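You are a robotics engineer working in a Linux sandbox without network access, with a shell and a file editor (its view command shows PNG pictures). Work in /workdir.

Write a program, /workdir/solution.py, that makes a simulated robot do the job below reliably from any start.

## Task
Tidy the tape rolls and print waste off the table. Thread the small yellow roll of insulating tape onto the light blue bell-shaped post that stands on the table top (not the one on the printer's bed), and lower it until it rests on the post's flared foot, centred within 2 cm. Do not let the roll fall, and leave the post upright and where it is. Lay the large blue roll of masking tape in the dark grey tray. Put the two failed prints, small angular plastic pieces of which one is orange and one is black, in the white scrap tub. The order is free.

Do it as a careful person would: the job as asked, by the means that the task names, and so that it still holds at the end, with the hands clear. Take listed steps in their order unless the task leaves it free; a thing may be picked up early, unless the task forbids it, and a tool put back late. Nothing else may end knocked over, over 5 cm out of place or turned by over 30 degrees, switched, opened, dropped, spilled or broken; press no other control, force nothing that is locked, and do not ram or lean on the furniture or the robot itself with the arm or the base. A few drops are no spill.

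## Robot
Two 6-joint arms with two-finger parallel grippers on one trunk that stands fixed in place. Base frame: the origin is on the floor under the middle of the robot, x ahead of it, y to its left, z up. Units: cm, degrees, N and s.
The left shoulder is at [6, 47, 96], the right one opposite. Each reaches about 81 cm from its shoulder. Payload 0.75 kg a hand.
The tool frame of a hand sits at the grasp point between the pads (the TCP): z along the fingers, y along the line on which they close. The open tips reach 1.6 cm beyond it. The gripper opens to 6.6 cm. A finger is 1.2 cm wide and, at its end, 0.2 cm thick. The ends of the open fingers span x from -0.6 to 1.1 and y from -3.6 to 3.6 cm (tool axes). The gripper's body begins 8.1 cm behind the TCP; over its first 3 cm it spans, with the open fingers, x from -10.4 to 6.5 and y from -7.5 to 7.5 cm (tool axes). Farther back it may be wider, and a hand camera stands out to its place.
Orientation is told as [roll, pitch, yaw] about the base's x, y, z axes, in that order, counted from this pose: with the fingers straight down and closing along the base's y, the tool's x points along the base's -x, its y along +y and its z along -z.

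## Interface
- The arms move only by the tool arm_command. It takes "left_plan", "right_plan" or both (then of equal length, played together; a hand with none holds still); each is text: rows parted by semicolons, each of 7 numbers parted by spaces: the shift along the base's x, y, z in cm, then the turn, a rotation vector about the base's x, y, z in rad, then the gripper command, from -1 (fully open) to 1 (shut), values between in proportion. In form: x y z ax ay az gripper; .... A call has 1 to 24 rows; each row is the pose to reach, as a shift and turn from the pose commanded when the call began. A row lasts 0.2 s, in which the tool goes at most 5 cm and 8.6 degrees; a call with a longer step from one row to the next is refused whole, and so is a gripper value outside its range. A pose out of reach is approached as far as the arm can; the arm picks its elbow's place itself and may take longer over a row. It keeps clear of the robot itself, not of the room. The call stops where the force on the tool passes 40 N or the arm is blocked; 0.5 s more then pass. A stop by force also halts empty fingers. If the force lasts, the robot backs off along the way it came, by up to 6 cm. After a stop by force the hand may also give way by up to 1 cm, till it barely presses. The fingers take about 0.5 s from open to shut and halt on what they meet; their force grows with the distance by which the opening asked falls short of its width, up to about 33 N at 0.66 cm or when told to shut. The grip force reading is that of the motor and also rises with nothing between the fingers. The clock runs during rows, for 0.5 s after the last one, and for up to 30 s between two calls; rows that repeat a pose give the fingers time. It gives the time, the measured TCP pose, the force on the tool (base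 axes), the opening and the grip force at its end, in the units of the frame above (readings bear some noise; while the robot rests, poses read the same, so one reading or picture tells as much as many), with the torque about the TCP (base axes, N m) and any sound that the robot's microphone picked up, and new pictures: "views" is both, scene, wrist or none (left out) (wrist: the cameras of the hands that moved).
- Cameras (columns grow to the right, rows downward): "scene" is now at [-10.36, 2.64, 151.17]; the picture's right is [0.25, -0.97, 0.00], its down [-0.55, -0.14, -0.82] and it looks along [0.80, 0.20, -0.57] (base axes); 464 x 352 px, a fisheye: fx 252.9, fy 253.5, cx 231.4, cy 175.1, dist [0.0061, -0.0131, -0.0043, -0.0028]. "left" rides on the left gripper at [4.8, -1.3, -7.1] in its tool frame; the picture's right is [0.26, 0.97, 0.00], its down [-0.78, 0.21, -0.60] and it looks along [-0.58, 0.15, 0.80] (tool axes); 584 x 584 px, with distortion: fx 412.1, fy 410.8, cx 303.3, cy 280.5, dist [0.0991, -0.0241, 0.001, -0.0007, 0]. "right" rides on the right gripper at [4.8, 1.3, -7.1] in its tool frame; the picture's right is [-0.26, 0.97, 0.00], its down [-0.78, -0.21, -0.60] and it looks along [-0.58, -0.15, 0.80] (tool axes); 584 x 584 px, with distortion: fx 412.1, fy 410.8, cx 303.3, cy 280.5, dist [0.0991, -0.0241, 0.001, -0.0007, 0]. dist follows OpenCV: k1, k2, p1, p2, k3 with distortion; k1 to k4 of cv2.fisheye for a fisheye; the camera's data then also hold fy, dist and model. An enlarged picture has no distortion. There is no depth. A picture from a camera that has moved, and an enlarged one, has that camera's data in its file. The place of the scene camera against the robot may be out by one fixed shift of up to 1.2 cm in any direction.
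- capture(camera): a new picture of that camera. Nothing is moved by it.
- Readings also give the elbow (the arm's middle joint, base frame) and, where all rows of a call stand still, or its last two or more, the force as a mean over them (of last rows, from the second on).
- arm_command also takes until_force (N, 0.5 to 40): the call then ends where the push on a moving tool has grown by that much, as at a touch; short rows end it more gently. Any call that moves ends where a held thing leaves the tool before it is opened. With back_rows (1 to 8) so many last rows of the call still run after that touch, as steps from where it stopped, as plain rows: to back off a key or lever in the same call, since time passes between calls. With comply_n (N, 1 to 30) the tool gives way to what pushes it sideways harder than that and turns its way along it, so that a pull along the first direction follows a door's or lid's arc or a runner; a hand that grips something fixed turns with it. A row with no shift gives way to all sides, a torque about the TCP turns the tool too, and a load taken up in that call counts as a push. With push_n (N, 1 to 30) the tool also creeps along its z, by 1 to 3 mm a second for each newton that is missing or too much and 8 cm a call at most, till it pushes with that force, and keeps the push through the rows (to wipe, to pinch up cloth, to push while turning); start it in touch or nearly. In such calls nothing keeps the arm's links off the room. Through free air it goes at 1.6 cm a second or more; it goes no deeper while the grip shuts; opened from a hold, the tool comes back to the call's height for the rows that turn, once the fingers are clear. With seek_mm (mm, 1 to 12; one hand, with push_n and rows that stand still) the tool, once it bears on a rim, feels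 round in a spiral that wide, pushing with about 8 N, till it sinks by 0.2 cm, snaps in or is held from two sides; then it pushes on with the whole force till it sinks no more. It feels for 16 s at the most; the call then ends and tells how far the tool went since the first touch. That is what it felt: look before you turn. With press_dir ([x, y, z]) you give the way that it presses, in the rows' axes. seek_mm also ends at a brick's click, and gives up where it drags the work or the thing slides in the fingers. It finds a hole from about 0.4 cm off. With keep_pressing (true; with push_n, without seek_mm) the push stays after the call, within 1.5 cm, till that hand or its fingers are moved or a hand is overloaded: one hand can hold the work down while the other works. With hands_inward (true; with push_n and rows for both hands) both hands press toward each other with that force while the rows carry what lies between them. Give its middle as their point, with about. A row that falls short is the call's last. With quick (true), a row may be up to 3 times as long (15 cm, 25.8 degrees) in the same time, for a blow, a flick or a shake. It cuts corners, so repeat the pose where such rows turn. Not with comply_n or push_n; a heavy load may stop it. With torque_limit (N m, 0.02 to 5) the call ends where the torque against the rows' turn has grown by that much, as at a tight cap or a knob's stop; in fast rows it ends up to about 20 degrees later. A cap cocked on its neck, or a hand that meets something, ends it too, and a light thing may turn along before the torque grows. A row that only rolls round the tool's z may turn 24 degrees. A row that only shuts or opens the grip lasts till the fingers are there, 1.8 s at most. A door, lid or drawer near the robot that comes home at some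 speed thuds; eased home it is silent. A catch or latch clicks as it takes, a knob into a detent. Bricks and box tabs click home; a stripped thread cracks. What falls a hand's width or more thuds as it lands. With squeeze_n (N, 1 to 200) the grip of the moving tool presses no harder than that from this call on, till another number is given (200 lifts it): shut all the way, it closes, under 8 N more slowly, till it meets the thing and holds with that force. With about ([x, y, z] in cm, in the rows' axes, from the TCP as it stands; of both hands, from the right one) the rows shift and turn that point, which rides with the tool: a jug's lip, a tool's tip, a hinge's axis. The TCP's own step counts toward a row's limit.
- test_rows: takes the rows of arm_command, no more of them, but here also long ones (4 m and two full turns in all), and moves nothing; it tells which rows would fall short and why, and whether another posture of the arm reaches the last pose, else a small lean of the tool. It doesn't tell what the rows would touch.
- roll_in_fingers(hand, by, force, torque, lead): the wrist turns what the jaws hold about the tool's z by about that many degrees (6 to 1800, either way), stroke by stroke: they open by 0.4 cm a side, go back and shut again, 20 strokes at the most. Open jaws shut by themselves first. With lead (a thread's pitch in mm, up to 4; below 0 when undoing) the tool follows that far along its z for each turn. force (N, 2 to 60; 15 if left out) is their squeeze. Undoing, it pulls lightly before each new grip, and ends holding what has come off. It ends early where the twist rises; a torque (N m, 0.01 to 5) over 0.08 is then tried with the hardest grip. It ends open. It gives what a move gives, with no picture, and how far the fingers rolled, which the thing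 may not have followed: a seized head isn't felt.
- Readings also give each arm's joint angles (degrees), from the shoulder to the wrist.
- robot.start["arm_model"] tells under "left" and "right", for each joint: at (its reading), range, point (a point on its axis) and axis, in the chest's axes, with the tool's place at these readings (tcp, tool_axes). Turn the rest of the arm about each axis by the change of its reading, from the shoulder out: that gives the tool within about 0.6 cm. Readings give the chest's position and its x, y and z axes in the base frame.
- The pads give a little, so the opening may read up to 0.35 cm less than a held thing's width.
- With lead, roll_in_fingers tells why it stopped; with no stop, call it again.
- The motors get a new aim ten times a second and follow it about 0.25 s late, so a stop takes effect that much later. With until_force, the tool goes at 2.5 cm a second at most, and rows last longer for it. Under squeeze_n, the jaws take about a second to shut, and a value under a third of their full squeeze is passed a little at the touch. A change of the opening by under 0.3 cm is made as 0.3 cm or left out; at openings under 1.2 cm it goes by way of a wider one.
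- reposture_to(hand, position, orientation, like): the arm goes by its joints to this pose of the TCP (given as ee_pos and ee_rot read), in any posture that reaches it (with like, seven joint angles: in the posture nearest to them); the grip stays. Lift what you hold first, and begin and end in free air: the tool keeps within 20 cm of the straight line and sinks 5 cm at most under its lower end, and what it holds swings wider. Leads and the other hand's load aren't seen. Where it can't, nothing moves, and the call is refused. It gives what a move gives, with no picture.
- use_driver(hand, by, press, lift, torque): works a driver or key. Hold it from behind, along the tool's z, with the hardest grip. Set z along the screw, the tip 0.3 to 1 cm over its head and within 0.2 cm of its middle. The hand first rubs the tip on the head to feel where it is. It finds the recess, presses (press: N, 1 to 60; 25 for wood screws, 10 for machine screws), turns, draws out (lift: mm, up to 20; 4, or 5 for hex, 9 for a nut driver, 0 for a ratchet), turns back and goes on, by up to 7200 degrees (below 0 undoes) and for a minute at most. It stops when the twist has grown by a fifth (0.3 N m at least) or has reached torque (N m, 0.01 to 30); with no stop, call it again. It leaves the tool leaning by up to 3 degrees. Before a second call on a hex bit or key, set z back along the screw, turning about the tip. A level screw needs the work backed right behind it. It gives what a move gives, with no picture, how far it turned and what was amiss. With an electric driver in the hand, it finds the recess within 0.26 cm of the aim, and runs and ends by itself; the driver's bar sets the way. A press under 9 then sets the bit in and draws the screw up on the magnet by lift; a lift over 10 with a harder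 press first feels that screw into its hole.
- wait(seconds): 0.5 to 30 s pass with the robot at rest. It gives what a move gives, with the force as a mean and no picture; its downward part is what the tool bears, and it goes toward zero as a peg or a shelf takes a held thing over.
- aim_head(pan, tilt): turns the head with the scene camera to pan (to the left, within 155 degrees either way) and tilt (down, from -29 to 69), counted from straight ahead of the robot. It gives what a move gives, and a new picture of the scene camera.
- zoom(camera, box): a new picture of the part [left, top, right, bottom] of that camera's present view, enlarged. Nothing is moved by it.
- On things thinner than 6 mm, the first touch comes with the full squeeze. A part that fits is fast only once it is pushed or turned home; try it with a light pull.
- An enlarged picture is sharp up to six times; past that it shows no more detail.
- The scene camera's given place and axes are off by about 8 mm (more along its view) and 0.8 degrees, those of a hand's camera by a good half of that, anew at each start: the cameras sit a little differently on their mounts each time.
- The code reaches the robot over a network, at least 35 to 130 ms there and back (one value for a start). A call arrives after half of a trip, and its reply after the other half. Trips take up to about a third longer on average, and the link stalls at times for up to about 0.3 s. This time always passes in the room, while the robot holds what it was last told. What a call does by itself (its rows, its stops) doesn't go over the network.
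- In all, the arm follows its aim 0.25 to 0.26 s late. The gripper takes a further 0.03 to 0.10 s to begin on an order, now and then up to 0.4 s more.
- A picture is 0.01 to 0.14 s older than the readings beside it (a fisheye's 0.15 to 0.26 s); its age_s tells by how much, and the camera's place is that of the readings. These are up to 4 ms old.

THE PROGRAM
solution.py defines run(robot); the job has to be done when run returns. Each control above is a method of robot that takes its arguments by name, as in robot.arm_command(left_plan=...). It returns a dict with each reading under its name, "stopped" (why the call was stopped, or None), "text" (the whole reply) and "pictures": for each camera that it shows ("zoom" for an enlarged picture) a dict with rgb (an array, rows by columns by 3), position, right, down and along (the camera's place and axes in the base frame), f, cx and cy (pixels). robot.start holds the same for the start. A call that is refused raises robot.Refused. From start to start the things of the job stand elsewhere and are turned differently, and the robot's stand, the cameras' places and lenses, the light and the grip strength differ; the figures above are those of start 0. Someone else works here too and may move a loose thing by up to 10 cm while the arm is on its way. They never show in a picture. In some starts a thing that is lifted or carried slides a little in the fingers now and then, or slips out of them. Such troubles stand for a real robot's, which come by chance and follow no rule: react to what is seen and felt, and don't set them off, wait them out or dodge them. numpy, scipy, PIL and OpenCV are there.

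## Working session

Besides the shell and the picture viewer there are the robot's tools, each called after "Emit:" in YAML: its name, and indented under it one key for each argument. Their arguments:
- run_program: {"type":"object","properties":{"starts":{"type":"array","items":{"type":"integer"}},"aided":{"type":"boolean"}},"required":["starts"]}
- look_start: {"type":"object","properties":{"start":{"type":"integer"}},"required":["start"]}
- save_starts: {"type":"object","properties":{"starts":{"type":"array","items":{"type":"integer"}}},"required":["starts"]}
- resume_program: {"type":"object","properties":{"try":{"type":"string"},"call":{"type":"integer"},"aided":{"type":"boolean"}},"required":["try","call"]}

Start 0 reads:
t: 0.0
left_ee_pos: [30.83, 17.44, 115.69]
left_ee_rot: [0.5, 0.5, -0.1]
left_wrist_force: [0.5, 0.0, 1.0]
left_ft_torque: [0.0, 0.0, -0.05]
left_grip_width: 6.59
left_gripper_force: 0.1
left_joint angles: [49.9, 9.8, 0.0, 58.5, 0.1, 112.5, 49.8]
left_elbow: [13.11, 38.59, 124.49]
right_ee_pos: [30.07, -46.98, 115.83]
right_ee_rot: [0.0, 0.4, -0.1]
right_wrist_force: [0.8, 0.2, -0.2]
right_ft_torque: [0.0, -0.03, -0.02]
right_grip_width: 6.59
right_gripper_force: 0.0
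right_joint angles: [0.0, -19.2, 0.0, 90.7, 0.0, 108.9, 0.1]
right_elbow: [1.79, -47.0, 126.31]
chest position: [-0.02, -0.02, 95.99]
chest axes: [[1.0, 0.0, 0.0], [0.0, 1.0, 0.0], [0.0, 0.0, 1.0]]
head pan, tilt: [14.3, 34.6]
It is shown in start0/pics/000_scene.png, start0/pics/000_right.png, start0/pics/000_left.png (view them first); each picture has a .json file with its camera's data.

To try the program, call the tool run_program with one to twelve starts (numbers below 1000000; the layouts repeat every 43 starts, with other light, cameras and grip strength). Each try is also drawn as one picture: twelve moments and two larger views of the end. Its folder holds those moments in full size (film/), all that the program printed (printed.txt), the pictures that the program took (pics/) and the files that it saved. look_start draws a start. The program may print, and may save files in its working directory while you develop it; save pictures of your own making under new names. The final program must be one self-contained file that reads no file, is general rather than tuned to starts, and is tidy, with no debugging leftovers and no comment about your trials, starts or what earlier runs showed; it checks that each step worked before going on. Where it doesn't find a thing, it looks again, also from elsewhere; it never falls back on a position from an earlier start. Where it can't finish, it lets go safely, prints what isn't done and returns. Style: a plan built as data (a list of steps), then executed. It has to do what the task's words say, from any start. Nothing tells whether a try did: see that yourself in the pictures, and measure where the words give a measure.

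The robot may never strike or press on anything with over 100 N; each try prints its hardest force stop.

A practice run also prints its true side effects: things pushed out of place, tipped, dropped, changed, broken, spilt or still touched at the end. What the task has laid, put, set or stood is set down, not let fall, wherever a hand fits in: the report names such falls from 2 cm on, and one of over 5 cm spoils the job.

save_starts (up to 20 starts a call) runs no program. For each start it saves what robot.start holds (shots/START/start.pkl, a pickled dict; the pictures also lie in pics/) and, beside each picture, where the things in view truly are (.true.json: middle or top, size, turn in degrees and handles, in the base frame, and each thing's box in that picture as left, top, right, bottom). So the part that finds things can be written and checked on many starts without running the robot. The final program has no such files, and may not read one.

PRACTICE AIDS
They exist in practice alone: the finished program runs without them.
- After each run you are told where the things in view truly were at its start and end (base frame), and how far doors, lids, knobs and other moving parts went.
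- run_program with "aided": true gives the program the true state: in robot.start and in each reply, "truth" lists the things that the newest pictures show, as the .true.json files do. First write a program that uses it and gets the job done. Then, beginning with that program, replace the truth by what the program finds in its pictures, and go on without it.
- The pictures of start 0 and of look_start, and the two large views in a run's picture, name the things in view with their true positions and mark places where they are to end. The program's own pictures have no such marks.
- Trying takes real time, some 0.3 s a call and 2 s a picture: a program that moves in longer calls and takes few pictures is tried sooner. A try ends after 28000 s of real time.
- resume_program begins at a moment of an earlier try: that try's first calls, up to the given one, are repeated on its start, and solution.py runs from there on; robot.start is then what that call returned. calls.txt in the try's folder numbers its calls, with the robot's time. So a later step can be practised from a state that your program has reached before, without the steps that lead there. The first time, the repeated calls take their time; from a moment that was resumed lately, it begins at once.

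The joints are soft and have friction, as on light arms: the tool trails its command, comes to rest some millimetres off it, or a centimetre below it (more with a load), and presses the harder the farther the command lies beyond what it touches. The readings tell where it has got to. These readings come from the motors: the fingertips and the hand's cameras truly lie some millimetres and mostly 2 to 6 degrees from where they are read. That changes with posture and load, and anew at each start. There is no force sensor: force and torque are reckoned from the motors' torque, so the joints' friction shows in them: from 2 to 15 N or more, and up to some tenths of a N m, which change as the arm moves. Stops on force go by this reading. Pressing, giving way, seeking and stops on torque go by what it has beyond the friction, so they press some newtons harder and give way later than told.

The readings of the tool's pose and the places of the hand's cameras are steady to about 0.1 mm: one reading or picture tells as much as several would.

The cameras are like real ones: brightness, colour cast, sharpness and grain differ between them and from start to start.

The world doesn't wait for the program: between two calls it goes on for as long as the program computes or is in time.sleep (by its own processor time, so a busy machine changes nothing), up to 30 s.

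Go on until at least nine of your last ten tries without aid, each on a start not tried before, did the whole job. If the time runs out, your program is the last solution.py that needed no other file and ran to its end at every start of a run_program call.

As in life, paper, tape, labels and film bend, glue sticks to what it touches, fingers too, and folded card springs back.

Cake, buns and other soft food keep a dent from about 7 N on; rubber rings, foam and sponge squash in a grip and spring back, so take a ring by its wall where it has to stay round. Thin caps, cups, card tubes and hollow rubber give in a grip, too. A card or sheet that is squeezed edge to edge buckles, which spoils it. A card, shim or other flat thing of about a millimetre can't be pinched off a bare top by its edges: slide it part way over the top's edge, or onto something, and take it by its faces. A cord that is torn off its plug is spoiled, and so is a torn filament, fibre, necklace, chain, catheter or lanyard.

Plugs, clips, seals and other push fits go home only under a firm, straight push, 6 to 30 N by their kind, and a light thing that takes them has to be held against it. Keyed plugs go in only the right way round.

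```bash
cd /workdir; ls -laR . | head -50; cat start0/pics/*.json; nproc; python3 -c "import cv2, scipy, numpy; print(cv2.__version__, scipy.__version__, numpy.__version__)"
```

```text
.:
total 16
drwxr-xr-x  4 agent agent 4096 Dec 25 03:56 .
drwxr-xr-x 22 root  root  4096 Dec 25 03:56 ..
drwxr-xr-x  2 agent agent 4096 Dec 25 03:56 pics
drwxr-xr-x  3 agent agent 4096 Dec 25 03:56 start0

./pics:
total 8
drwxr-xr-x 2 agent agent 4096 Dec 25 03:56 .
drwxr-xr-x 4 agent agent 4096 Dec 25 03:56 ..

./start0:
total 12
drwxr-xr-x 3 agent agent 4096 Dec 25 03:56 .
drwxr-xr-x 4 agent agent 4096 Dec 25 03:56 ..
drwxr-xr-x 2 agent agent 4096 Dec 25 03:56 pics

./start0/pics:
total 1144
drwxr-xr-x 2 agent agent   4096 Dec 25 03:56 .
drwxr-xr-x 3 agent agent   4096 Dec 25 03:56 ..
-rw-r--r-- 1 agent agent    274 Jan  1  1970 000_left.json
-rw-r--r-- 1 agent agent 427141 Jan  1  1970 000_left.png
-rw-r--r-- 1 agent agent    273 Jan  1  1970 000_right.json
-rw-r--r-- 1 agent agent 452863 Jan  1  1970 000_right.png
-rw-r--r-- 1 agent agent    273 Jan  1  1970 000_scene.json
-rw-r--r-- 1 agent agent 262994 Jan  1  1970 000_scene.png
{"position": [26.05, 16.13, 122.83], "right": [-0.2559, 0.9666, 0.0117], "down": [0.7804, 0.1995, 0.5926], "along": [0.5706, 0.1607, -0.8054], "f": 412.1, "cx": 303.3, "cy": 280.5, "fy": 410.8, "dist": [0.0991, -0.0241, 0.001, -0.0007, 0], "model": "radial", "age_s": 0.113}{"position": [25.35, -45.7, 122.97], "right": [0.2565, 0.9666, 0.0004], "down": [0.7791, -0.207, 0.5917], "along": [0.5719, -0.1514, -0.8062], "f": 412.1, "cx": 303.3, "cy": 280.5, "fy": 410.8, "dist": [0.0991, -0.0241, 0.001, -0.0007, 0], "model": "radial", "age_s": 0.11}{"position": [-10.36, 2.64, 151.17], "right": [0.2473, -0.969, 0.0], "down": [-0.5502, -0.1404, -0.8231], "along": [0.7976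, 0.2035, -0.5679], "f": 252.9, "cx": 231.4, "cy": 175.1, "fy": 253.5, "dist": [0.0061, -0.0131, -0.0043, -0.0028], "model": "fisheye", "age_s": 0.246}2
4.12.0 1.16.1 2.3.5
```

View /workdir/start0/pics/000_scene.png

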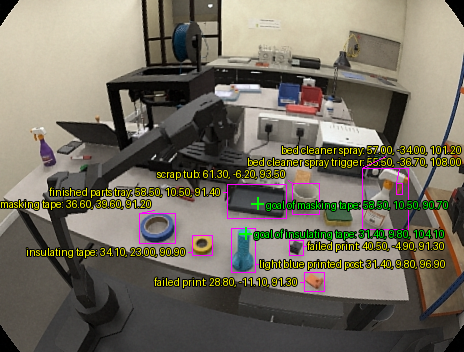

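View /workdir/start0/pics/000_right.png

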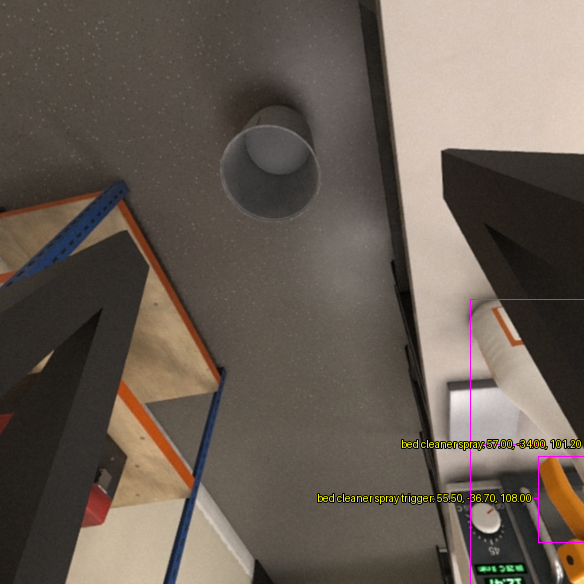

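View /workdir/start0/pics/000_left.png

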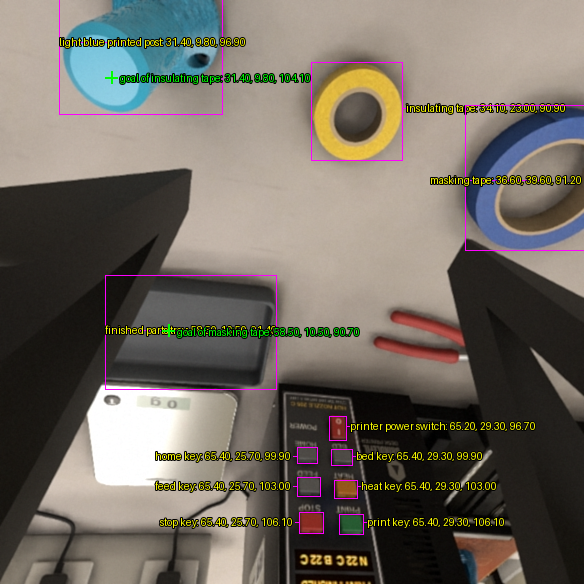

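Emit:
save_starts:
  starts: [0,1,2,3,4,5,6,7,8,9,10,11,12,13,14,15,16,17,18,19]

```text
shots/0: start.pkl, pics/000_scene.true.json, pics/000_right.true.json, pics/000_left.true.json
shots/1: start.pkl, pics/000_scene.true.json, pics/000_right.true.json, pics/000_left.true.json
shots/2: start.pkl, pics/000_scene.true.json, pics/000_right.true.json, pics/000_left.true.json
shots/3: start.pkl, pics/000_scene.true.json, pics/000_right.true.json, pics/000_left.true.json
shots/4: start.pkl, pics/000_scene.true.json, pics/000_right.true.json, pics/000_left.true.json
shots/5: start.pkl, pics/000_scene.true.json, pics/000_right.true.json, pics/000_left.true.json
shots/6: start.pkl, pics/000_scene.true.json, pics/000_right.true.json, pics/000_left.true.json
shots/7: start.pkl, pics/000_scene.true.json, pics/000_right.true.json, pics/000_left.true.json
shots/8: start.pkl, pics/000_scene.true.json, pics/000_right.true.json, pics/000_left.true.json
shots/9: start.pkl, pics/000_scene.true.json, pics/000_right.true.json, pics/000_left.true.json
shots/10: start.pkl, pics/000_scene.true.json, pics/000_right.true.json, pics/000_left.true.json
shots/11: start.pkl, pics/000_scene.true.json, pics/000_right.true.json, pics/000_left.true.json
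shots/12: start.pkl, pics/000_scene.true.json, pics/000_right.true.json, pics/000_left.true.json
shots/13: start.pkl, pics/000_scene.true.json, pics/000_right.true.json, pics/000_left.true.json
shots/14: start.pkl, pics/000_scene.true.json, pics/000_right.true.json, pics/000_left.true.json
shots/15: start.pkl, pics/000_scene.true.json, pics/000_right.true.json, pics/000_left.true.json
shots/16: start.pkl, pics/000_scene.true.json, pics/000_right.true.json, pics/000_left.true.json
shots/17: start.pkl, pics/000_scene.true.json, pics/000_right.true.json, pics/000_left.true.json
shots/18: start.pkl, pics/000_scene.true.json, pics/000_right.true.json, pics/000_left.true.json
shots/19: start.pkl, pics/000_scene.true.json, pics/000_right.true.json, pics/000_left.true.json
```

Emit:
look_start:
  start: 1

```text
t: 0.0
left_ee_pos: [29.66, 19.48, 115.66]
left_ee_rot: [0.5, 0.4, 0.0]
left_wrist_force: [0.2, -0.9, 0.8]
left_ft_torque: [0.06, 0.01, -0.02]
left_grip_width: 6.6
left_gripper_force: 0.1
left_joint angles: [49.3, 4.5, 0.0, 65.6, 0.0, 110.5, 49.2]
left_elbow: [11.41, 40.71, 125.42]
right_ee_pos: [30.05, -47.01, 115.82]
right_ee_rot: [0.0, 0.3, 0.0]
right_wrist_force: [-0.7, -1.0, -1.5]
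right_ft_torque: [0.01, -0.01, -0.02]
right_grip_width: 6.6
right_gripper_force: 0.0
right_joint angles: [-0.1, -19.3, 0.0, 90.8, 0.0, 108.9, -0.1]
right_elbow: [1.71, -46.99, 126.29]
chest position: [0.01, 0.03, 95.99]
chest axes: [[1.0, 0.0, 0.0], [0.0, 1.0, 0.0], [0.0, 0.0, 1.0]]
head pan, tilt: [24.4, 46.3]
pictures: runs/002_start1/pics/000_scene.png, runs/002_start1/pics/000_right.png, runs/002_start1/pics/000_left.png
```

Emit:
save_starts:
  starts: [20,21,22,23,24,25,26,27,28,29,30,31,32,33,34,35,36,37,38,39]

```text
shots/20: start.pkl, pics/000_scene.true.json, pics/000_right.true.json, pics/000_left.true.json
shots/21: start.pkl, pics/000_scene.true.json, pics/000_right.true.json, pics/000_left.true.json
shots/22: start.pkl, pics/000_scene.true.json, pics/000_right.true.json, pics/000_left.true.json
shots/23: start.pkl, pics/000_scene.true.json, pics/000_right.true.json, pics/000_left.true.json
shots/24: start.pkl, pics/000_scene.true.json, pics/000_right.true.json, pics/000_left.true.json
shots/25: start.pkl, pics/000_scene.true.json, pics/000_right.true.json, pics/000_left.true.json
shots/26: start.pkl, pics/000_scene.true.json, pics/000_right.true.json, pics/000_left.true.json
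shots/27: start.pkl, pics/000_scene.true.json, pics/000_right.true.json, pics/000_left.true.json
shots/28: start.pkl, pics/000_scene.true.json, pics/000_right.true.json, pics/000_left.true.json
shots/29: start.pkl, pics/000_scene.true.json, pics/000_right.true.json, pics/000_left.true.json
shots/30: start.pkl, pics/000_scene.true.json, pics/000_right.true.json, pics/000_left.true.json
shots/31: start.pkl, pics/000_scene.true.json, pics/000_right.true.json, pics/000_left.true.json
shots/32: start.pkl, pics/000_scene.true.json, pics/000_right.true.json, pics/000_left.true.json
shots/33: start.pkl, pics/000_scene.true.json, pics/000_right.true.json, pics/000_left.true.json
shots/34: start.pkl, pics/000_scene.true.json, pics/000_right.true.json, pics/000_left.true.json
shots/35: start.pkl, pics/000_scene.true.json, pics/000_right.true.json, pics/000_left.true.json
shots/36: start.pkl, pics/000_scene.true.json, pics/000_right.true.json, pics/000_left.true.json
shots/37: start.pkl, pics/000_scene.true.json, pics/000_right.true.json, pics/000_left.true.json
shots/38: start.pkl, pics/000_scene.true.json, pics/000_right.true.json, pics/000_left.true.json
shots/39: start.pkl, pics/000_scene.true.json, pics/000_right.true.json, pics/000_left.true.json
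```

```bash
cd /workdir; ls -R shots/0 runs; cat shots/0/pics/000_scene.true.json; echo; python3 -c "
import pickle
d=pickle.load(open('shots/0/start.pkl','rb'))
for k,v in d.items():
    if k=='pictures':
        for c,p in v.items(): print(c,{a:(b.shape if hasattr(b,'shape') else b) for a,b in p.items()})
    else: print(k,repr(v))
"
```

```text
runs:
002_start1

runs/002_start1:
pics

runs/002_start1/pics:
000_left.json
000_left.png
000_right.json
000_right.png
000_scene.json
000_scene.png

shots/0:
pics
start.pkl

shots/0/pics:
000_left.json
000_left.png
000_left.true.json
000_right.json
000_right.png
000_right.true.json
000_scene.json
000_scene.png
000_scene.true.json
{"time_s": 0.0, "things": [{"name": "insulating tape", "centre": [34.1, 23.0, 90.9], "size": [6.2, 6.2, 1.9], "yaw": 12.0, "tilt": 0, "foot_top_z": [90.0, 91.9], "box": [192, 235, 212, 255]}, {"name": "light blue printed post", "centre": [31.4, 9.8, 96.9], "size": [6.3, 6.3, 13.8], "yaw": -90.0, "tilt": 0, "foot_top_z": [90.0, 103.8], "box": [231, 228, 255, 272]}, {"name": "masking tape", "centre": [36.6, 39.6, 91.2], "size": [11.2, 11.2, 2.5], "yaw": -62.0, "tilt": 0, "foot_top_z": [90.0, 92.5], "box": [139, 213, 175, 243]}, {"name": "finished parts tray", "centre": [58.5, 10.5, 91.4], "size": [20.0, 13.0, 2.8], "yaw": -88.0, "tilt": 0, "foot_top_z": [90.0, 92.8], "box": [227, 184, 286, 218]}, {"name": "failed print", "centre": [28.8, -11.1, 91.3], "size": [4.4, 3.4, 2.5], "yaw": 60.0, "tilt": 0, "foot_top_z": [90.0, 92.5], "box": [304, 272, 324, 291]}, {"name": "scrap tub", "centre": [61.3, -6.2, 93.5], "size": [9.4, 9.2, 7.0], "yaw": -90.0, "tilt": 0, "foot_top_z": [90.0, 97.0], "box": [292, 183, 319, 214]}, {"name": "failed print", "centre": [40.5, -4.9, 91.3], "size": [4.4, 3.4, 2.5], "yaw": -16.0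, "tilt": 0, "foot_top_z": [90.0, 92.5], "box": [289, 240, 303, 255]}, {"name": "bed cleaner spray trigger", "centre": [55.5, -36.7, 108.0], "handles": [[55.1, -37.2, 107.5]], "moves": "turns", "axis": [0.87, -0.5, 0.0], "pivot": [55.7, -36.3, 110.3], "now": -0.0, "shut_open": [0.0, 20.0], "box": [396, 183, 402, 194]}, {"name": "bed cleaner spray", "centre": [57.0, -34.0, 101.2], "size": [9.9, 5.2, 22.5], "yaw": 60.0, "tilt": 0, "foot_top_z": [90.0, 112.5], "box": [362, 168, 408, 229]}, {"name": "stop key", "centre": [65.4, 25.7, 106.1], "handles": [[65.0, 25.7, 106.1]], "moves": "slides", "axis": [1.0, 0.0, 0.0], "now": -0.0, "shut_open": [0.0, 0.3]}, {"name": "feed key", "centre": [65.4, 25.7, 103.0], "handles": [[65.0, 25.7, 103.0]], "moves": "slides", "axis": [1.0, 0.0, 0.0], "now": -0.0, "shut_open": [0.0, 0.3]}, {"name": "print key", "centre": [65.4, 29.3, 106.1], "handles": [[65.0, 29.3, 106.1]], "moves": "slides", "axis": [1.0, 0.0, 0.0], "now": -0.0, "shut_open": [0.0, 0.3]}, {"name": "heat key", "centre": [65.4, 29.3, 103.0], "handles": [[65.0, 29.3, 103.0]], "moves": "slides", "axis": [1.0, 0.0, 0.0], "now": -0.0, "shut_open": [0.0, 0.3]}, {"name": "home key", "centre": [65.4, 25.7, 99.9], "handles": [[65.0, 25.7, 99.9]], "moves": "slides", "axis": [1.0, 0.0, 0.0], "now": -0.0, "shut_open": [0.0, 0.3]}, {"name": "bed key", "centre": [65.4, 29.3, 99.9], "handles": [[65.0, 29.3, 99.9]], "moves": "slides", "axis": [1.0, 0.0, 0.0], "now": -0.0, "shut_open": [0.0, 0.3]}, {"name": "printer power switch", "centre": [65.2, 29.3, 96.7], "handles": [[64.8, 29.3, 96.8]], "moves": "turns", "axis": [0.0, 1.0, 0.0], "pivot": [65.5, 29.3, 96.6], "now": 14.0, "shut_open": [-14.0, 14.0]}]}
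stopped None
text 't: 0.0\nleft_ee_pos: [30.83, 17.44, 115.69]\nleft_ee_rot: [0.5, 0.5, -0.1]\nleft_wrist_force: [0.5, 0.0, 1.0]\nleft_ft_torque: [0.0, 0.0, -0.05]\nleft_grip_width: 6.59\nleft_gripper_force: 0.1\nleft_joint angles: [49.9, 9.8, 0.0, 58.5, 0.1, 112.5, 49.8]\nleft_elbow: [13.11, 38.59, 124.49]\nright_ee_pos: [30.07, -46.98, 115.83]\nright_ee_rot: [0.0, 0.4, -0.1]\nright_wrist_force: [0.8, 0.2, -0.2]\nright_ft_torque: [0.0, -0.03, -0.02]\nright_grip_width: 6.59\nright_gripper_force: 0.0\nright_joint angles: [0.0, -19.2, 0.0, 90.7, 0.0, 108.9, 0.1]\nright_elbow: [1.79, -47.0, 126.31]\nchest position: [-0.02, -0.02, 95.99]\nchest axes: [[1.0, 0.0, 0.0], [0.0, 1.0, 0.0], [0.0, 0.0, 1.0]]\nhead pan, tilt: [14.3, 34.6]'
t 0.0
left_ee_pos [30.83, 17.44, 115.69]
left_ee_rot [0.5, 0.5, -0.1]
left_wrist_force [0.5, 0.0, 1.0]
left_ft_torque [0.0, 0.0, -0.05]
left_grip_width 6.59
left_gripper_force 0.1
left_joint angles [49.9, 9.8, 0.0, 58.5, 0.1, 112.5, 49.8]
left_elbow [13.11, 38.59, 124.49]
right_ee_pos [30.07, -46.98, 115.83]
right_ee_rot [0.0, 0.4, -0.1]
right_wrist_force [0.8, 0.2, -0.2]
right_ft_torque [0.0, -0.03, -0.02]
right_grip_width 6.59
right_gripper_force 0.0
right_joint angles [0.0, -19.2, 0.0, 90.7, 0.0, 108.9, 0.1]
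right_elbow [1.79, -47.0, 126.31]
chest position [-0.02, -0.02, 95.99]
chest axes [[1.0, 0.0, 0.0], [0.0, 1.0, 0.0], [0.0, 0.0, 1.0]]
head pan, tilt [14.3, 34.6]
scene {'position': (3,), 'right': (3,), 'down': (3,), 'along': (3,), 'f': 252.9, 'cx': 231.4, 'cy': 175.1, 'fy': 253.5, 'dist': (4,), 'model': 'fisheye', 'age_s': 0.246, 'rgb': (352, 464, 3)}
right {'position': (3,), 'right': (3,), 'down': (3,), 'along': (3,), 'f': 412.1, 'cx': 303.3, 'cy': 280.5, 'fy': 410.8, 'dist': (5,), 'model': 'radial', 'age_s': 0.11, 'rgb': (584, 584, 3)}
left {'position': (3,), 'right': (3,), 'down': (3,), 'along': (3,), 'f': 412.1, 'cx': 303.3, 'cy': 280.5, 'fy': 410.8, 'dist': (5,), 'model': 'radial', 'age_s': 0.113, 'rgb': (584, 584, 3)}
arm_model {'left': {'at': [49.92, 9.82, 0.0, 58.45, 0.12, 112.45, 49.81], 'range': [[-175.0, 175.0], [-104.0, 70.0], [0.0, 0.0], [2.0, 178.0], [-175.0, 175.0], [-105.0, 126.0], [-175.0, 175.0]], 'point': [[6.0, 47.0, -4.8], [6.0, 47.0, 0.0], [6.0, 47.0, 0.0], [13.07, 38.6, 28.55], [25.03, 24.38, 35.95], [31.01, 17.27, 39.65], [30.91, 17.36, 29.18]], 'axis': [[0.0, 0.0, -1.0], [0.7651, 0.6439, 0.0], [0.0, 0.0, 0.0], [0.7651, 0.6439, 0.0], [-0.5981, 0.7108, -0.3702], [0.7657, 0.6433, -0.002], [0.0097, -0.0084, 0.9999]], 'slides': [False, False, False, False, False, False, False], 'tcp': [30.83, 17.44, 19.68], 'tool_axes': [[-1.0, 0.0019, 0.0089], [0.0019, 1.0, 0.0084], [-0.0089, 0.0084, -0.9999]]}, 'right': {'at': [0.04, -19.19, 0.0, 90.71, 0.01, 108.91, 0.13], 'range': [[-175.0, 175.0], [-104.0, 70.0], [0.0, 0.0], [2.0, 178.0], [-175.0, 175.0], [-105.0, 126.0], [-175.0, 175.0]], 'point': [[6.0, -47.0, -4.81], [6.0, -47.0, 0.0], [6.0, -47.0, 0.0], [1.76, -47.0, 30.29], [20.73, -46.99, 36.63], [30.21, -46.98, 39.8], [30.14, -46.98, 29.33]], 'axis': [[0.0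, 0.0, 1.0], [-0.0007, 1.0, 0.0], [0.0, 0.0, 0.0], [-0.0007, 1.0, 0.0], [0.9484, 0.0007, 0.3171], [-0.0008, 1.0, 0.0002], [-0.0073, 0.0002, -1.0]], 'slides': [False, False, False, False, False, False, False], 'tcp': [30.07, -46.98, 19.83], 'tool_axes': [[-1.0, 0.0022, 0.0065], [0.0022, 1.0, 0.0002], [-0.0065, 0.0002, -1.0]]}}
```

View /workdir/runs/002_start1/pics/000_scene.png

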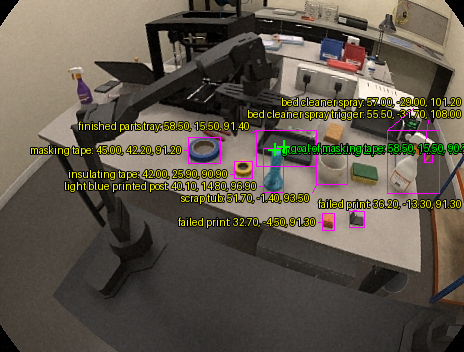

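Emit:
save_starts:
  starts: [40,41,42,43,44,45]

```text
shots/40: start.pkl, pics/000_scene.true.json, pics/000_right.true.json, pics/000_left.true.json
shots/41: start.pkl, pics/000_scene.true.json, pics/000_right.true.json, pics/000_left.true.json
shots/42: start.pkl, pics/000_scene.true.json, pics/000_right.true.json, pics/000_left.true.json
shots/43: start.pkl, pics/000_scene.true.json, pics/000_right.true.json, pics/000_left.true.json
shots/44: start.pkl, pics/000_scene.true.json, pics/000_right.true.json, pics/000_left.true.json
shots/45: start.pkl, pics/000_scene.true.json, pics/000_right.true.json, pics/000_left.true.json
```

```bash
cd /workdir; cat > tab.py <<'E'
import json,pickle,glob,numpy as np
rows={}
for s in range(46):
    try: d=pickle.load(open(f'shots/{s}/start.pkl','rb'))
    except: continue
    T={}
    for c in ['scene','left','right']:
        for t in json.load(open(f'shots/{s}/pics/000_{c}.true.json'))['things']:
            if 'size' in t: T[(t['name'],tuple(t['centre']))]=t
    print(s,d['head pan, tilt'],d['left_ee_pos'],d['right_ee_pos'],d['pictures']['scene']['position'].round(1))
    for k,t in sorted(T.items()):
        print('    ',t['name'],t['centre'],t['size'],t['yaw'],t['tilt'])
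        rows.setdefault(t['name'],[]).append(t['centre']+t['size']+[t['yaw']])
for k,v in rows.items():
    v=np.array(v);print(k,len(v),v.min(0),v.max(0))
E
python3 tab.py > tab.txt; head -60 tab.txt; tail -20 tab.txt
```

```text
0 [14.3, 34.6] [30.83, 17.44, 115.69] [30.07, -46.98, 115.83] [-10.4   2.6 151.2]
     bed cleaner spray [57.0, -34.0, 101.2] [9.9, 5.2, 22.5] 60.0 0
     failed print [28.8, -11.1, 91.3] [4.4, 3.4, 2.5] 60.0 0
     failed print [40.5, -4.9, 91.3] [4.4, 3.4, 2.5] -16.0 0
     finished parts tray [58.5, 10.5, 91.4] [20.0, 13.0, 2.8] -88.0 0
     insulating tape [34.1, 23.0, 90.9] [6.2, 6.2, 1.9] 12.0 0
     light blue printed post [31.4, 9.8, 96.9] [6.3, 6.3, 13.8] -90.0 0
     masking tape [36.6, 39.6, 91.2] [11.2, 11.2, 2.5] -62.0 0
     scrap tub [61.3, -6.2, 93.5] [9.4, 9.2, 7.0] -90.0 0
1 [24.4, 46.3] [29.66, 19.48, 115.66] [30.05, -47.01, 115.82] [-12.    4.  149.1]
     bed cleaner spray [57.0, -29.0, 101.2] [9.9, 5.2, 22.5] 60.0 0
     failed print [32.7, -4.5, 91.3] [4.4, 3.4, 2.5] 5.0 0
     failed print [36.2, -13.3, 91.3] [4.4, 3.4, 2.5] -80.0 0
     finished parts tray [58.5, 15.5, 91.4] [20.0, 13.0, 2.8] -88.0 0
     insulating tape [42.0, 25.9, 90.9] [6.2, 6.2, 1.9] -178.0 0
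     light blue printed post [40.1, 14.8, 96.9] [6.3, 6.3, 13.8] -90.0 0
     masking tape [45.0, 42.2, 91.2] [11.2, 11.2, 2.5] 0.0 0
     scrap tub [51.7, -1.4, 93.5] [9.4, 9.2, 7.0] 1.0 0
2 [21.9, 43.4] [30.22, 18.51, 115.62] [30.05, -47.03, 115.89] [-11.5   3.7 149.6]
     bed cleaner spray [62.0, -29.0, 101.2] [9.9, 5.2, 22.5] 60.0 0
     failed print [35.6, -7.0, 91.3] [4.4, 3.4, 2.5] -59.0 0
     failed print [48.6, -2.4, 91.3] [4.4, 3.4, 2.5] 13.0 0
     finished parts tray [62.3, 14.6, 91.4] [20.0, 13.0, 2.8] 91.0 0
     insulating tape [35.5, 27.0, 90.9] [6.2, 6.2, 1.9] 13.0 0
     light blue printed post [40.0, 4.5, 96.9] [6.3, 6.3, 13.8] -90.0 0
     masking tape [40.0, 42.5, 91.2] [11.2, 11.2, 2.5] -111.0 0
     scrap tub [63.0, -2.0, 93.5] [9.4, 9.2, 7.0] -90.0 0
3 [4.0, 64.6] [30.0, 47.0, 115.82] [28.28, -21.32, 115.67] [-13.6   0.5 146.4]
     failed print [39.1, -30.7, 91.3] [4.4, 3.4, 2.5] -91.0 0
     failed print [44.6, -41.2, 91.3] [4.4, 3.4, 2.5] -124.0 0
     finished parts tray [58.5, -14.5, 91.4] [20.0, 13.0, 2.8] -88.0 0
     hex key [55.0, 39.0, 90.2] [9.5, 3.6, 0.5] -78.0 0
     insulating tape [41.6, 1.7, 90.9] [6.2, 6.2, 1.9] 142.0 0
     light blue printed post [47.0, -19.9, 96.9] [6.3, 6.3, 13.8] -90.0 0
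     masking tape [41.2, 21.3, 91.2] [11.2, 11.2, 2.5] 79.0 0
     printed gear [55.0, 65.0, 90.8] [4.8, 4.8, 1.6] -90.0 0
     printed gear [59.8, 69.5, 90.8] [4.8, 4.8, 1.6] -53.0 0
     printed test cube [58.5, 56.0, 91.0] [2.0, 2.0, 2.0] 21.0 0
     scrap tub [58.0, -32.0, 93.5] [9.4, 9.2, 7.0] -90.0 0
4 [17.1, 29.4] [26.24, 12.41, 115.72] [27.17, -10.15, 115.58] [-10.2   3.2 152.2]
     failed print [45.8, -5.8, 91.3] [4.4, 3.4, 2.5] 38.0 0
     failed print [47.2, -21.1, 91.3] [4.4, 3.4, 2.5] -6.0 0
     filament curl [56.4, -11.8, 91.1] [1.9, 1.9, 1.4] 0.0 0
     finished parts tray [58.5, 5.5, 91.4] [20.0, 13.0, 2.8] -88.0 0
     insulating tape [35.2, 8.5, 90.9] [6.2, 6.2, 1.9] 43.0 0
     light blue printed post [36.0, -5.8, 96.9] [6.3, 6.3, 13.8] -90.0 0
     masking tape [35.7, 26.9, 91.2] [11.2, 11.2, 2.5] 118.0 0
     scrap tub [54.5, -11.8, 93.5] [9.4, 9.2, 7.0] 0.0 0
5 [-3.9, 38.3] [30.03, 46.97, 115.84] [30.61, -28.58, 115.72] [-10.4  -0.7 150.5]
     bed cleaner spray [57.0, -59.0, 101.2] [9.9, 5.2, 22.5] 60.0 0
     failed print [41.3, -32.1, 91.3] [4.4, 3.4, 2.5] 80.0 0
     failed print [48.0, -32.7, 91.3] [4.4, 3.4, 2.5] 125.0 0
     filament curl [59.6, -31.0, 91.1] [1.9, 1.9, 1.4] -40.0 0
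     finished parts tray [58.5, -14.5, 91.4] [20.0, 13.0, 2.8] -88.0 0
     hex key [55.0, 39.0, 90.2] [9.5, 3.6, 0.5] -78.0 0
     insulating tape [36.3, -7.0, 90.9] [6.2, 6.2, 1.9] 153.0 0
     light blue printed post [47.0, -14.3, 96.9] [6.3, 6.3, 13.8] -90.0 0
     masking tape [38.1, 18.8, 91.2] [11.2, 11.2, 2.5] 15.0 0
     printed gear [55.0, 65.0, 90.8] [4.8, 4.8, 1.6] -90.0 0
     printed gear [59.8, 69.5, 90.8] [4.8, 4.8, 1.6] -53.0 0
     bed cleaner spray [62.0, -29.0, 101.2] [9.9, 5.2, 22.5] 60.0 0
     failed print [35.6, -7.0, 91.3] [4.4, 3.4, 2.5] -59.0 0
     failed print [48.6, -2.4, 91.3] [4.4, 3.4, 2.5] 13.0 0
     finished parts tray [62.3, 14.6, 91.4] [20.0, 13.0, 2.8] 91.0 0
     insulating tape [35.5, 27.0, 90.9] [6.2, 6.2, 1.9] 13.0 0
     light blue printed post [40.0, 4.5, 96.9] [6.3, 6.3, 13.8] -90.0 0
     masking tape [40.0, 42.5, 91.2] [11.2, 11.2, 2.5] -111.0 0
     scrap tub [63.0, -2.0, 93.5] [9.4, 9.2, 7.0] -90.0 0
bed cleaner spray 36 [ 57.  -59.  101.2   9.9   5.2  22.5  60. ] [ 62.  -24.  101.2   9.9   5.2  22.5  60. ]
failed print 92 [  28.8  -41.2   91.3    4.4    3.4    2.5 -177. ] [ 51.1   5.4  91.3   4.4   3.4   2.5 179. ]
finished parts tray 46 [  51.7  -14.5   91.4   20.    13.     2.8 -172. ] [ 63.5  27.1  91.4  20.   13.    2.8 178. ]
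insulating tape 46 [  31.5   -7.    90.9    6.2    6.2    1.9 -179. ] [ 50.9  36.3  90.9   6.2   6.2   1.9 172. ]
light blue printed post 46 [ 29.5 -24.8  96.9   6.3   6.3  13.8 -90. ] [ 51.5  18.2  96.9   6.3   6.3  13.8 -90. ]
masking tape 46 [  29.7   15.1   91.2   11.2   11.2    2.5 -179. ] [ 49.6  47.3  91.2  11.2  11.2   2.5 173. ]
scrap tub 46 [  51.7  -32.3   93.5    9.4    9.2    7.  -180. ] [ 68.    4.2  93.5   9.4   9.2   7.  100. ]
hex key 12 [ 55.   39.   90.2   9.5   3.6   0.5 -78. ] [ 60.   49.   90.2   9.5   3.6   0.5 -78. ]
printed gear 8 [ 55.   65.   90.8   4.8   4.8   1.6 -90. ] [ 59.8  69.5  90.8   4.8   4.8   1.6 -53. ]
printed test cube 12 [58.5 56.  91.   2.   2.   2.  21. ] [63.5 66.  91.   2.   2.   2.  21. ]
filament curl 15 [ 56.4 -32.5  91.1   1.9   1.9   1.4 -40. ] [ 63.2  -7.4  91.1   1.9   1.9   1.4 178. ]
pliers 8 [57.3 26.  90.8 17.3  4.   1.6 82. ] [57.3 46.  90.8 17.3  4.   1.6 82. ]
```

```bash
cd /workdir; cat > mont.py <<'E'
import sys,pickle,numpy as np,cv2
from PIL import Image
def sheet(ims,cols,out,scale=1):
    h,w=ims[0].shape[:2]
    rows=(len(ims)+cols-1)//cols
    S=np.zeros((rows*h,cols*w,3),np.uint8)
    for i,im in enumerate(ims): S[i//cols*h:(i//cols+1)*h,i%cols*w:(i%cols+1)*w]=im
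    if scale!=1: S=cv2.resize(S,None,fx=scale,fy=scale,interpolation=cv2.INTER_AREA if scale<1 else cv2.INTER_CUBIC)
    Image.fromarray(S).save(out)
if __name__=='__main__':
    cam=sys.argv[1];ims=[]
    for s in map(int,sys.argv[3:]):
        im=pickle.load(open(f'shots/{s}/start.pkl','rb'))['pictures'][cam]['rgb'].copy()
        cv2.putText(im,str(s),(5,25),0,0.9,(255,0,0),2);ims.append(im)
    sheet(ims,4 if cam=='scene' else 3,sys.argv[2])
E
mkdir -p v; python3 mont.py scene v/a.png 0 1 2 3 4 5 6 7 8 9 10 11; python3 mont.py scene v/b.png 12 13 14 15 16 17 18 19 20 21 22 23;  python3 mont.py left v/c.png 0 1 2 4 6 7; python3 mont.py right v/d.png 3 4 5 6 7 8
python3 - <<'E'
import json,pickle,numpy as np
for s in range(43):
    T={}
    for c in ['scene','left','right']:
        for t in json.load(open(f'/workdir/shots/{s}/pics/000_{c}.true.json'))['things']:
            if 'size' in t: T[(t['name'],tuple(t['centre']))]=t
    o=[]
    for n,a in [('insulating tape','Y'),('light blue printed post','P'),('masking tape','M'),('finished parts tray','T'),('scrap tub','U'),('failed print','f'),('bed cleaner spray','S')]:
        for k,t in T.items():
            if k[0]==n:o.append(f"{a}({t['centre'][0]:.0f},{t['centre'][1]:.0f}"+(f",{t['yaw']:.0f})" if a in'Tf' else ')'))
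    print(s,' '.join(o))
E
```

```text
0 Y(34,23) P(31,10) M(37,40) T(58,10,-88) U(61,-6) f(29,-11,60) f(40,-5,-16) S(57,-34)
1 Y(42,26) P(40,15) M(45,42) T(58,16,-88) U(52,-1) f(33,-4,5) f(36,-13,-80) S(57,-29)
2 Y(36,27) P(40,4) M(40,42) T(62,15,91) U(63,-2) f(36,-7,-59) f(49,-2,13) S(62,-29)
3 Y(42,2) P(47,-20) M(41,21) T(58,-14,-88) U(58,-32) f(39,-31,-91) f(45,-41,-124)
4 Y(35,8) P(36,-6) M(36,27) T(58,6,-88) U(54,-12) f(46,-6,38) f(47,-21,-6)
5 Y(36,-7) P(47,-14) M(38,19) T(58,-14,-88) U(58,-32) f(48,-33,125) f(41,-32,80) S(57,-59)
6 Y(36,25) P(31,11) M(41,45) T(58,16,-88) U(58,-2) f(41,-12,-90) f(47,-2,-65) S(57,-29)
7 Y(34,18) P(45,12) M(40,42) T(58,16,-88) U(58,-2) f(36,2,-94) f(36,-6,83) S(57,-29)
8 Y(46,2) P(50,-7) M(43,26) T(64,-10,-88) U(68,-27) f(49,-26,123) f(45,-34,11)
9 Y(37,19) P(36,5) M(30,39) T(54,18,101) U(52,-1) f(41,-3,8) f(44,-12,-69) S(57,-29)
10 Y(44,26) P(36,16) M(38,39) T(58,16,-88) U(62,-2) f(47,-3,55) f(39,-1,-14) S(57,-29)
11 Y(41,10) P(30,-1) M(34,26) T(56,7,88) U(58,-11) f(34,-18,-126) f(47,-13,-88) S(57,-39)
12 Y(43,25) P(30,14) M(42,42) T(56,18,-90) U(58,-2) f(47,-5,-32) f(35,-12,-39) S(57,-29)
13 Y(39,12) P(44,-4) M(39,35) T(58,6,-88) U(60,-11) f(32,-7,135) f(45,-23,-81)
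14 Y(50,9) P(35,-13) M(38,24) T(52,-8,-172) U(61,-23) f(37,-24,99) f(44,-30,-177) S(57,-49)
15 Y(40,27) P(45,9) M(31,47) T(54,27,71) U(62,4) f(48,-0,-118) f(42,-8,-161) S(57,-24)
16 Y(44,27) P(37,-4) M(44,42) T(54,8,176) U(58,-7) f(47,-4,127) f(37,-13,-89) S(57,-34)
17 Y(43,1) P(34,-10) M(37,15) T(56,-3,-84) U(63,-20) f(31,-20,-122) f(43,-22,2) S(57,-49)
18 Y(47,11) P(39,-11) M(45,27) T(64,0,-88) U(60,-17) f(38,-23,153) f(46,-28,-38) S(62,-44)
19 Y(50,11) P(41,7) M(38,26) T(64,10,-88) U(60,-6) f(49,-4,23) f(43,-12,177)
20 Y(40,11) P(33,-3) M(40,40) T(58,10,-88) U(55,-7) f(41,-6,152) f(44,-17,162)
21 Y(44,25) P(44,6) M(36,40) T(58,10,-88) U(55,-6) f(29,-6,140) f(42,-16,-79) S(57,-34)
22 Y(47,-2) P(46,-13) M(32,17) T(58,-4,-88) U(61,-22) f(45,-24,90) f(41,-32,-149) S(57,-49)
23 Y(32,16) P(33,-4) M(35,28) T(58,6,-88) U(58,-12) f(45,-8,-10) f(46,-22,-150) S(57,-39)
24 Y(46,15) P(41,3) M(46,30) T(59,1,178) U(63,-17) f(34,-21,144) f(49,-27,119) S(62,-44)
25 Y(41,24) P(40,16) M(38,36) T(58,16,-88) U(61,-1) f(46,-10,147) f(37,-8,17) S(57,-29)
26 Y(51,36) P(38,18) M(33,38) T(55,19,0) U(58,3) f(36,5,119) f(39,-4,-46) S(57,-24)
27 Y(46,6) P(34,3) M(38,29) T(58,6,-88) U(58,-12) f(30,-17,36) f(46,-22,-129) S(57,-39)
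28 Y(45,4) P(32,10) M(33,35) T(58,6,-88) U(58,-12) f(37,-8,-140) f(35,-23,162) S(57,-39)
29 Y(40,13) P(32,-3) M(38,28) T(58,6,-88) U(58,-12) f(40,-11,34) f(36,-19,31) S(57,-39)
30 Y(42,-0) P(47,-11) M(41,27) T(58,-4,-88) U(57,-22) f(41,-23,13) f(38,-30,-23)
31 Y(38,26) P(36,11) M(32,40) T(58,16,-88) U(55,-2) f(30,3,16) f(44,-5,18) S(57,-29)
32 Y(43,10) P(47,-3) M(32,27) T(58,6,-88) U(62,-12) f(37,-12,-83) f(38,-21,-24) S(57,-39)
33 Y(37,-1) P(38,-13) M(44,18) T(58,-14,-88) U(58,-32) f(42,-23,-155) f(42,-39,44) S(57,-59)
34 Y(40,4) P(52,1) M(42,18) T(63,2,-91) U(59,-15) f(44,-9,179) f(41,-21,82) S(62,-44)
35 Y(39,7) P(46,-16) M(42,33) T(58,-4,-88) U(58,-22) f(37,-22,109) f(38,-32,-158) S(57,-49)
36 Y(43,1) P(40,-21) M(44,28) T(58,-4,-88) U(58,-22) f(31,-32,177) f(37,-32,-90) S(57,-49)
37 Y(36,8) P(30,-16) M(40,27) T(58,-4,-88) U(60,-21) f(51,-21,65) f(42,-31,-28)
38 Y(41,2) P(49,-2) M(50,22) T(64,-10,-88) U(63,-27) f(37,-28,-68) f(50,-38,-56)
39 Y(46,24) P(34,15) M(37,38) T(58,16,-88) U(59,-1) f(37,-1,35) f(44,-11,137) S(57,-29)
40 Y(42,3) P(32,-25) M(43,17) T(58,-14,-88) U(60,-32) f(49,-31,84) f(44,-38,127) S(57,-59)
41 Y(46,4) P(32,5) M(33,26) T(58,6,-88) U(68,-22) f(49,-10,-53) f(42,-22,115) S(57,-39)
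42 Y(35,28) P(42,4) M(42,41) T(58,10,-88) U(60,-7) f(34,-8,52) f(46,-17,87)
```

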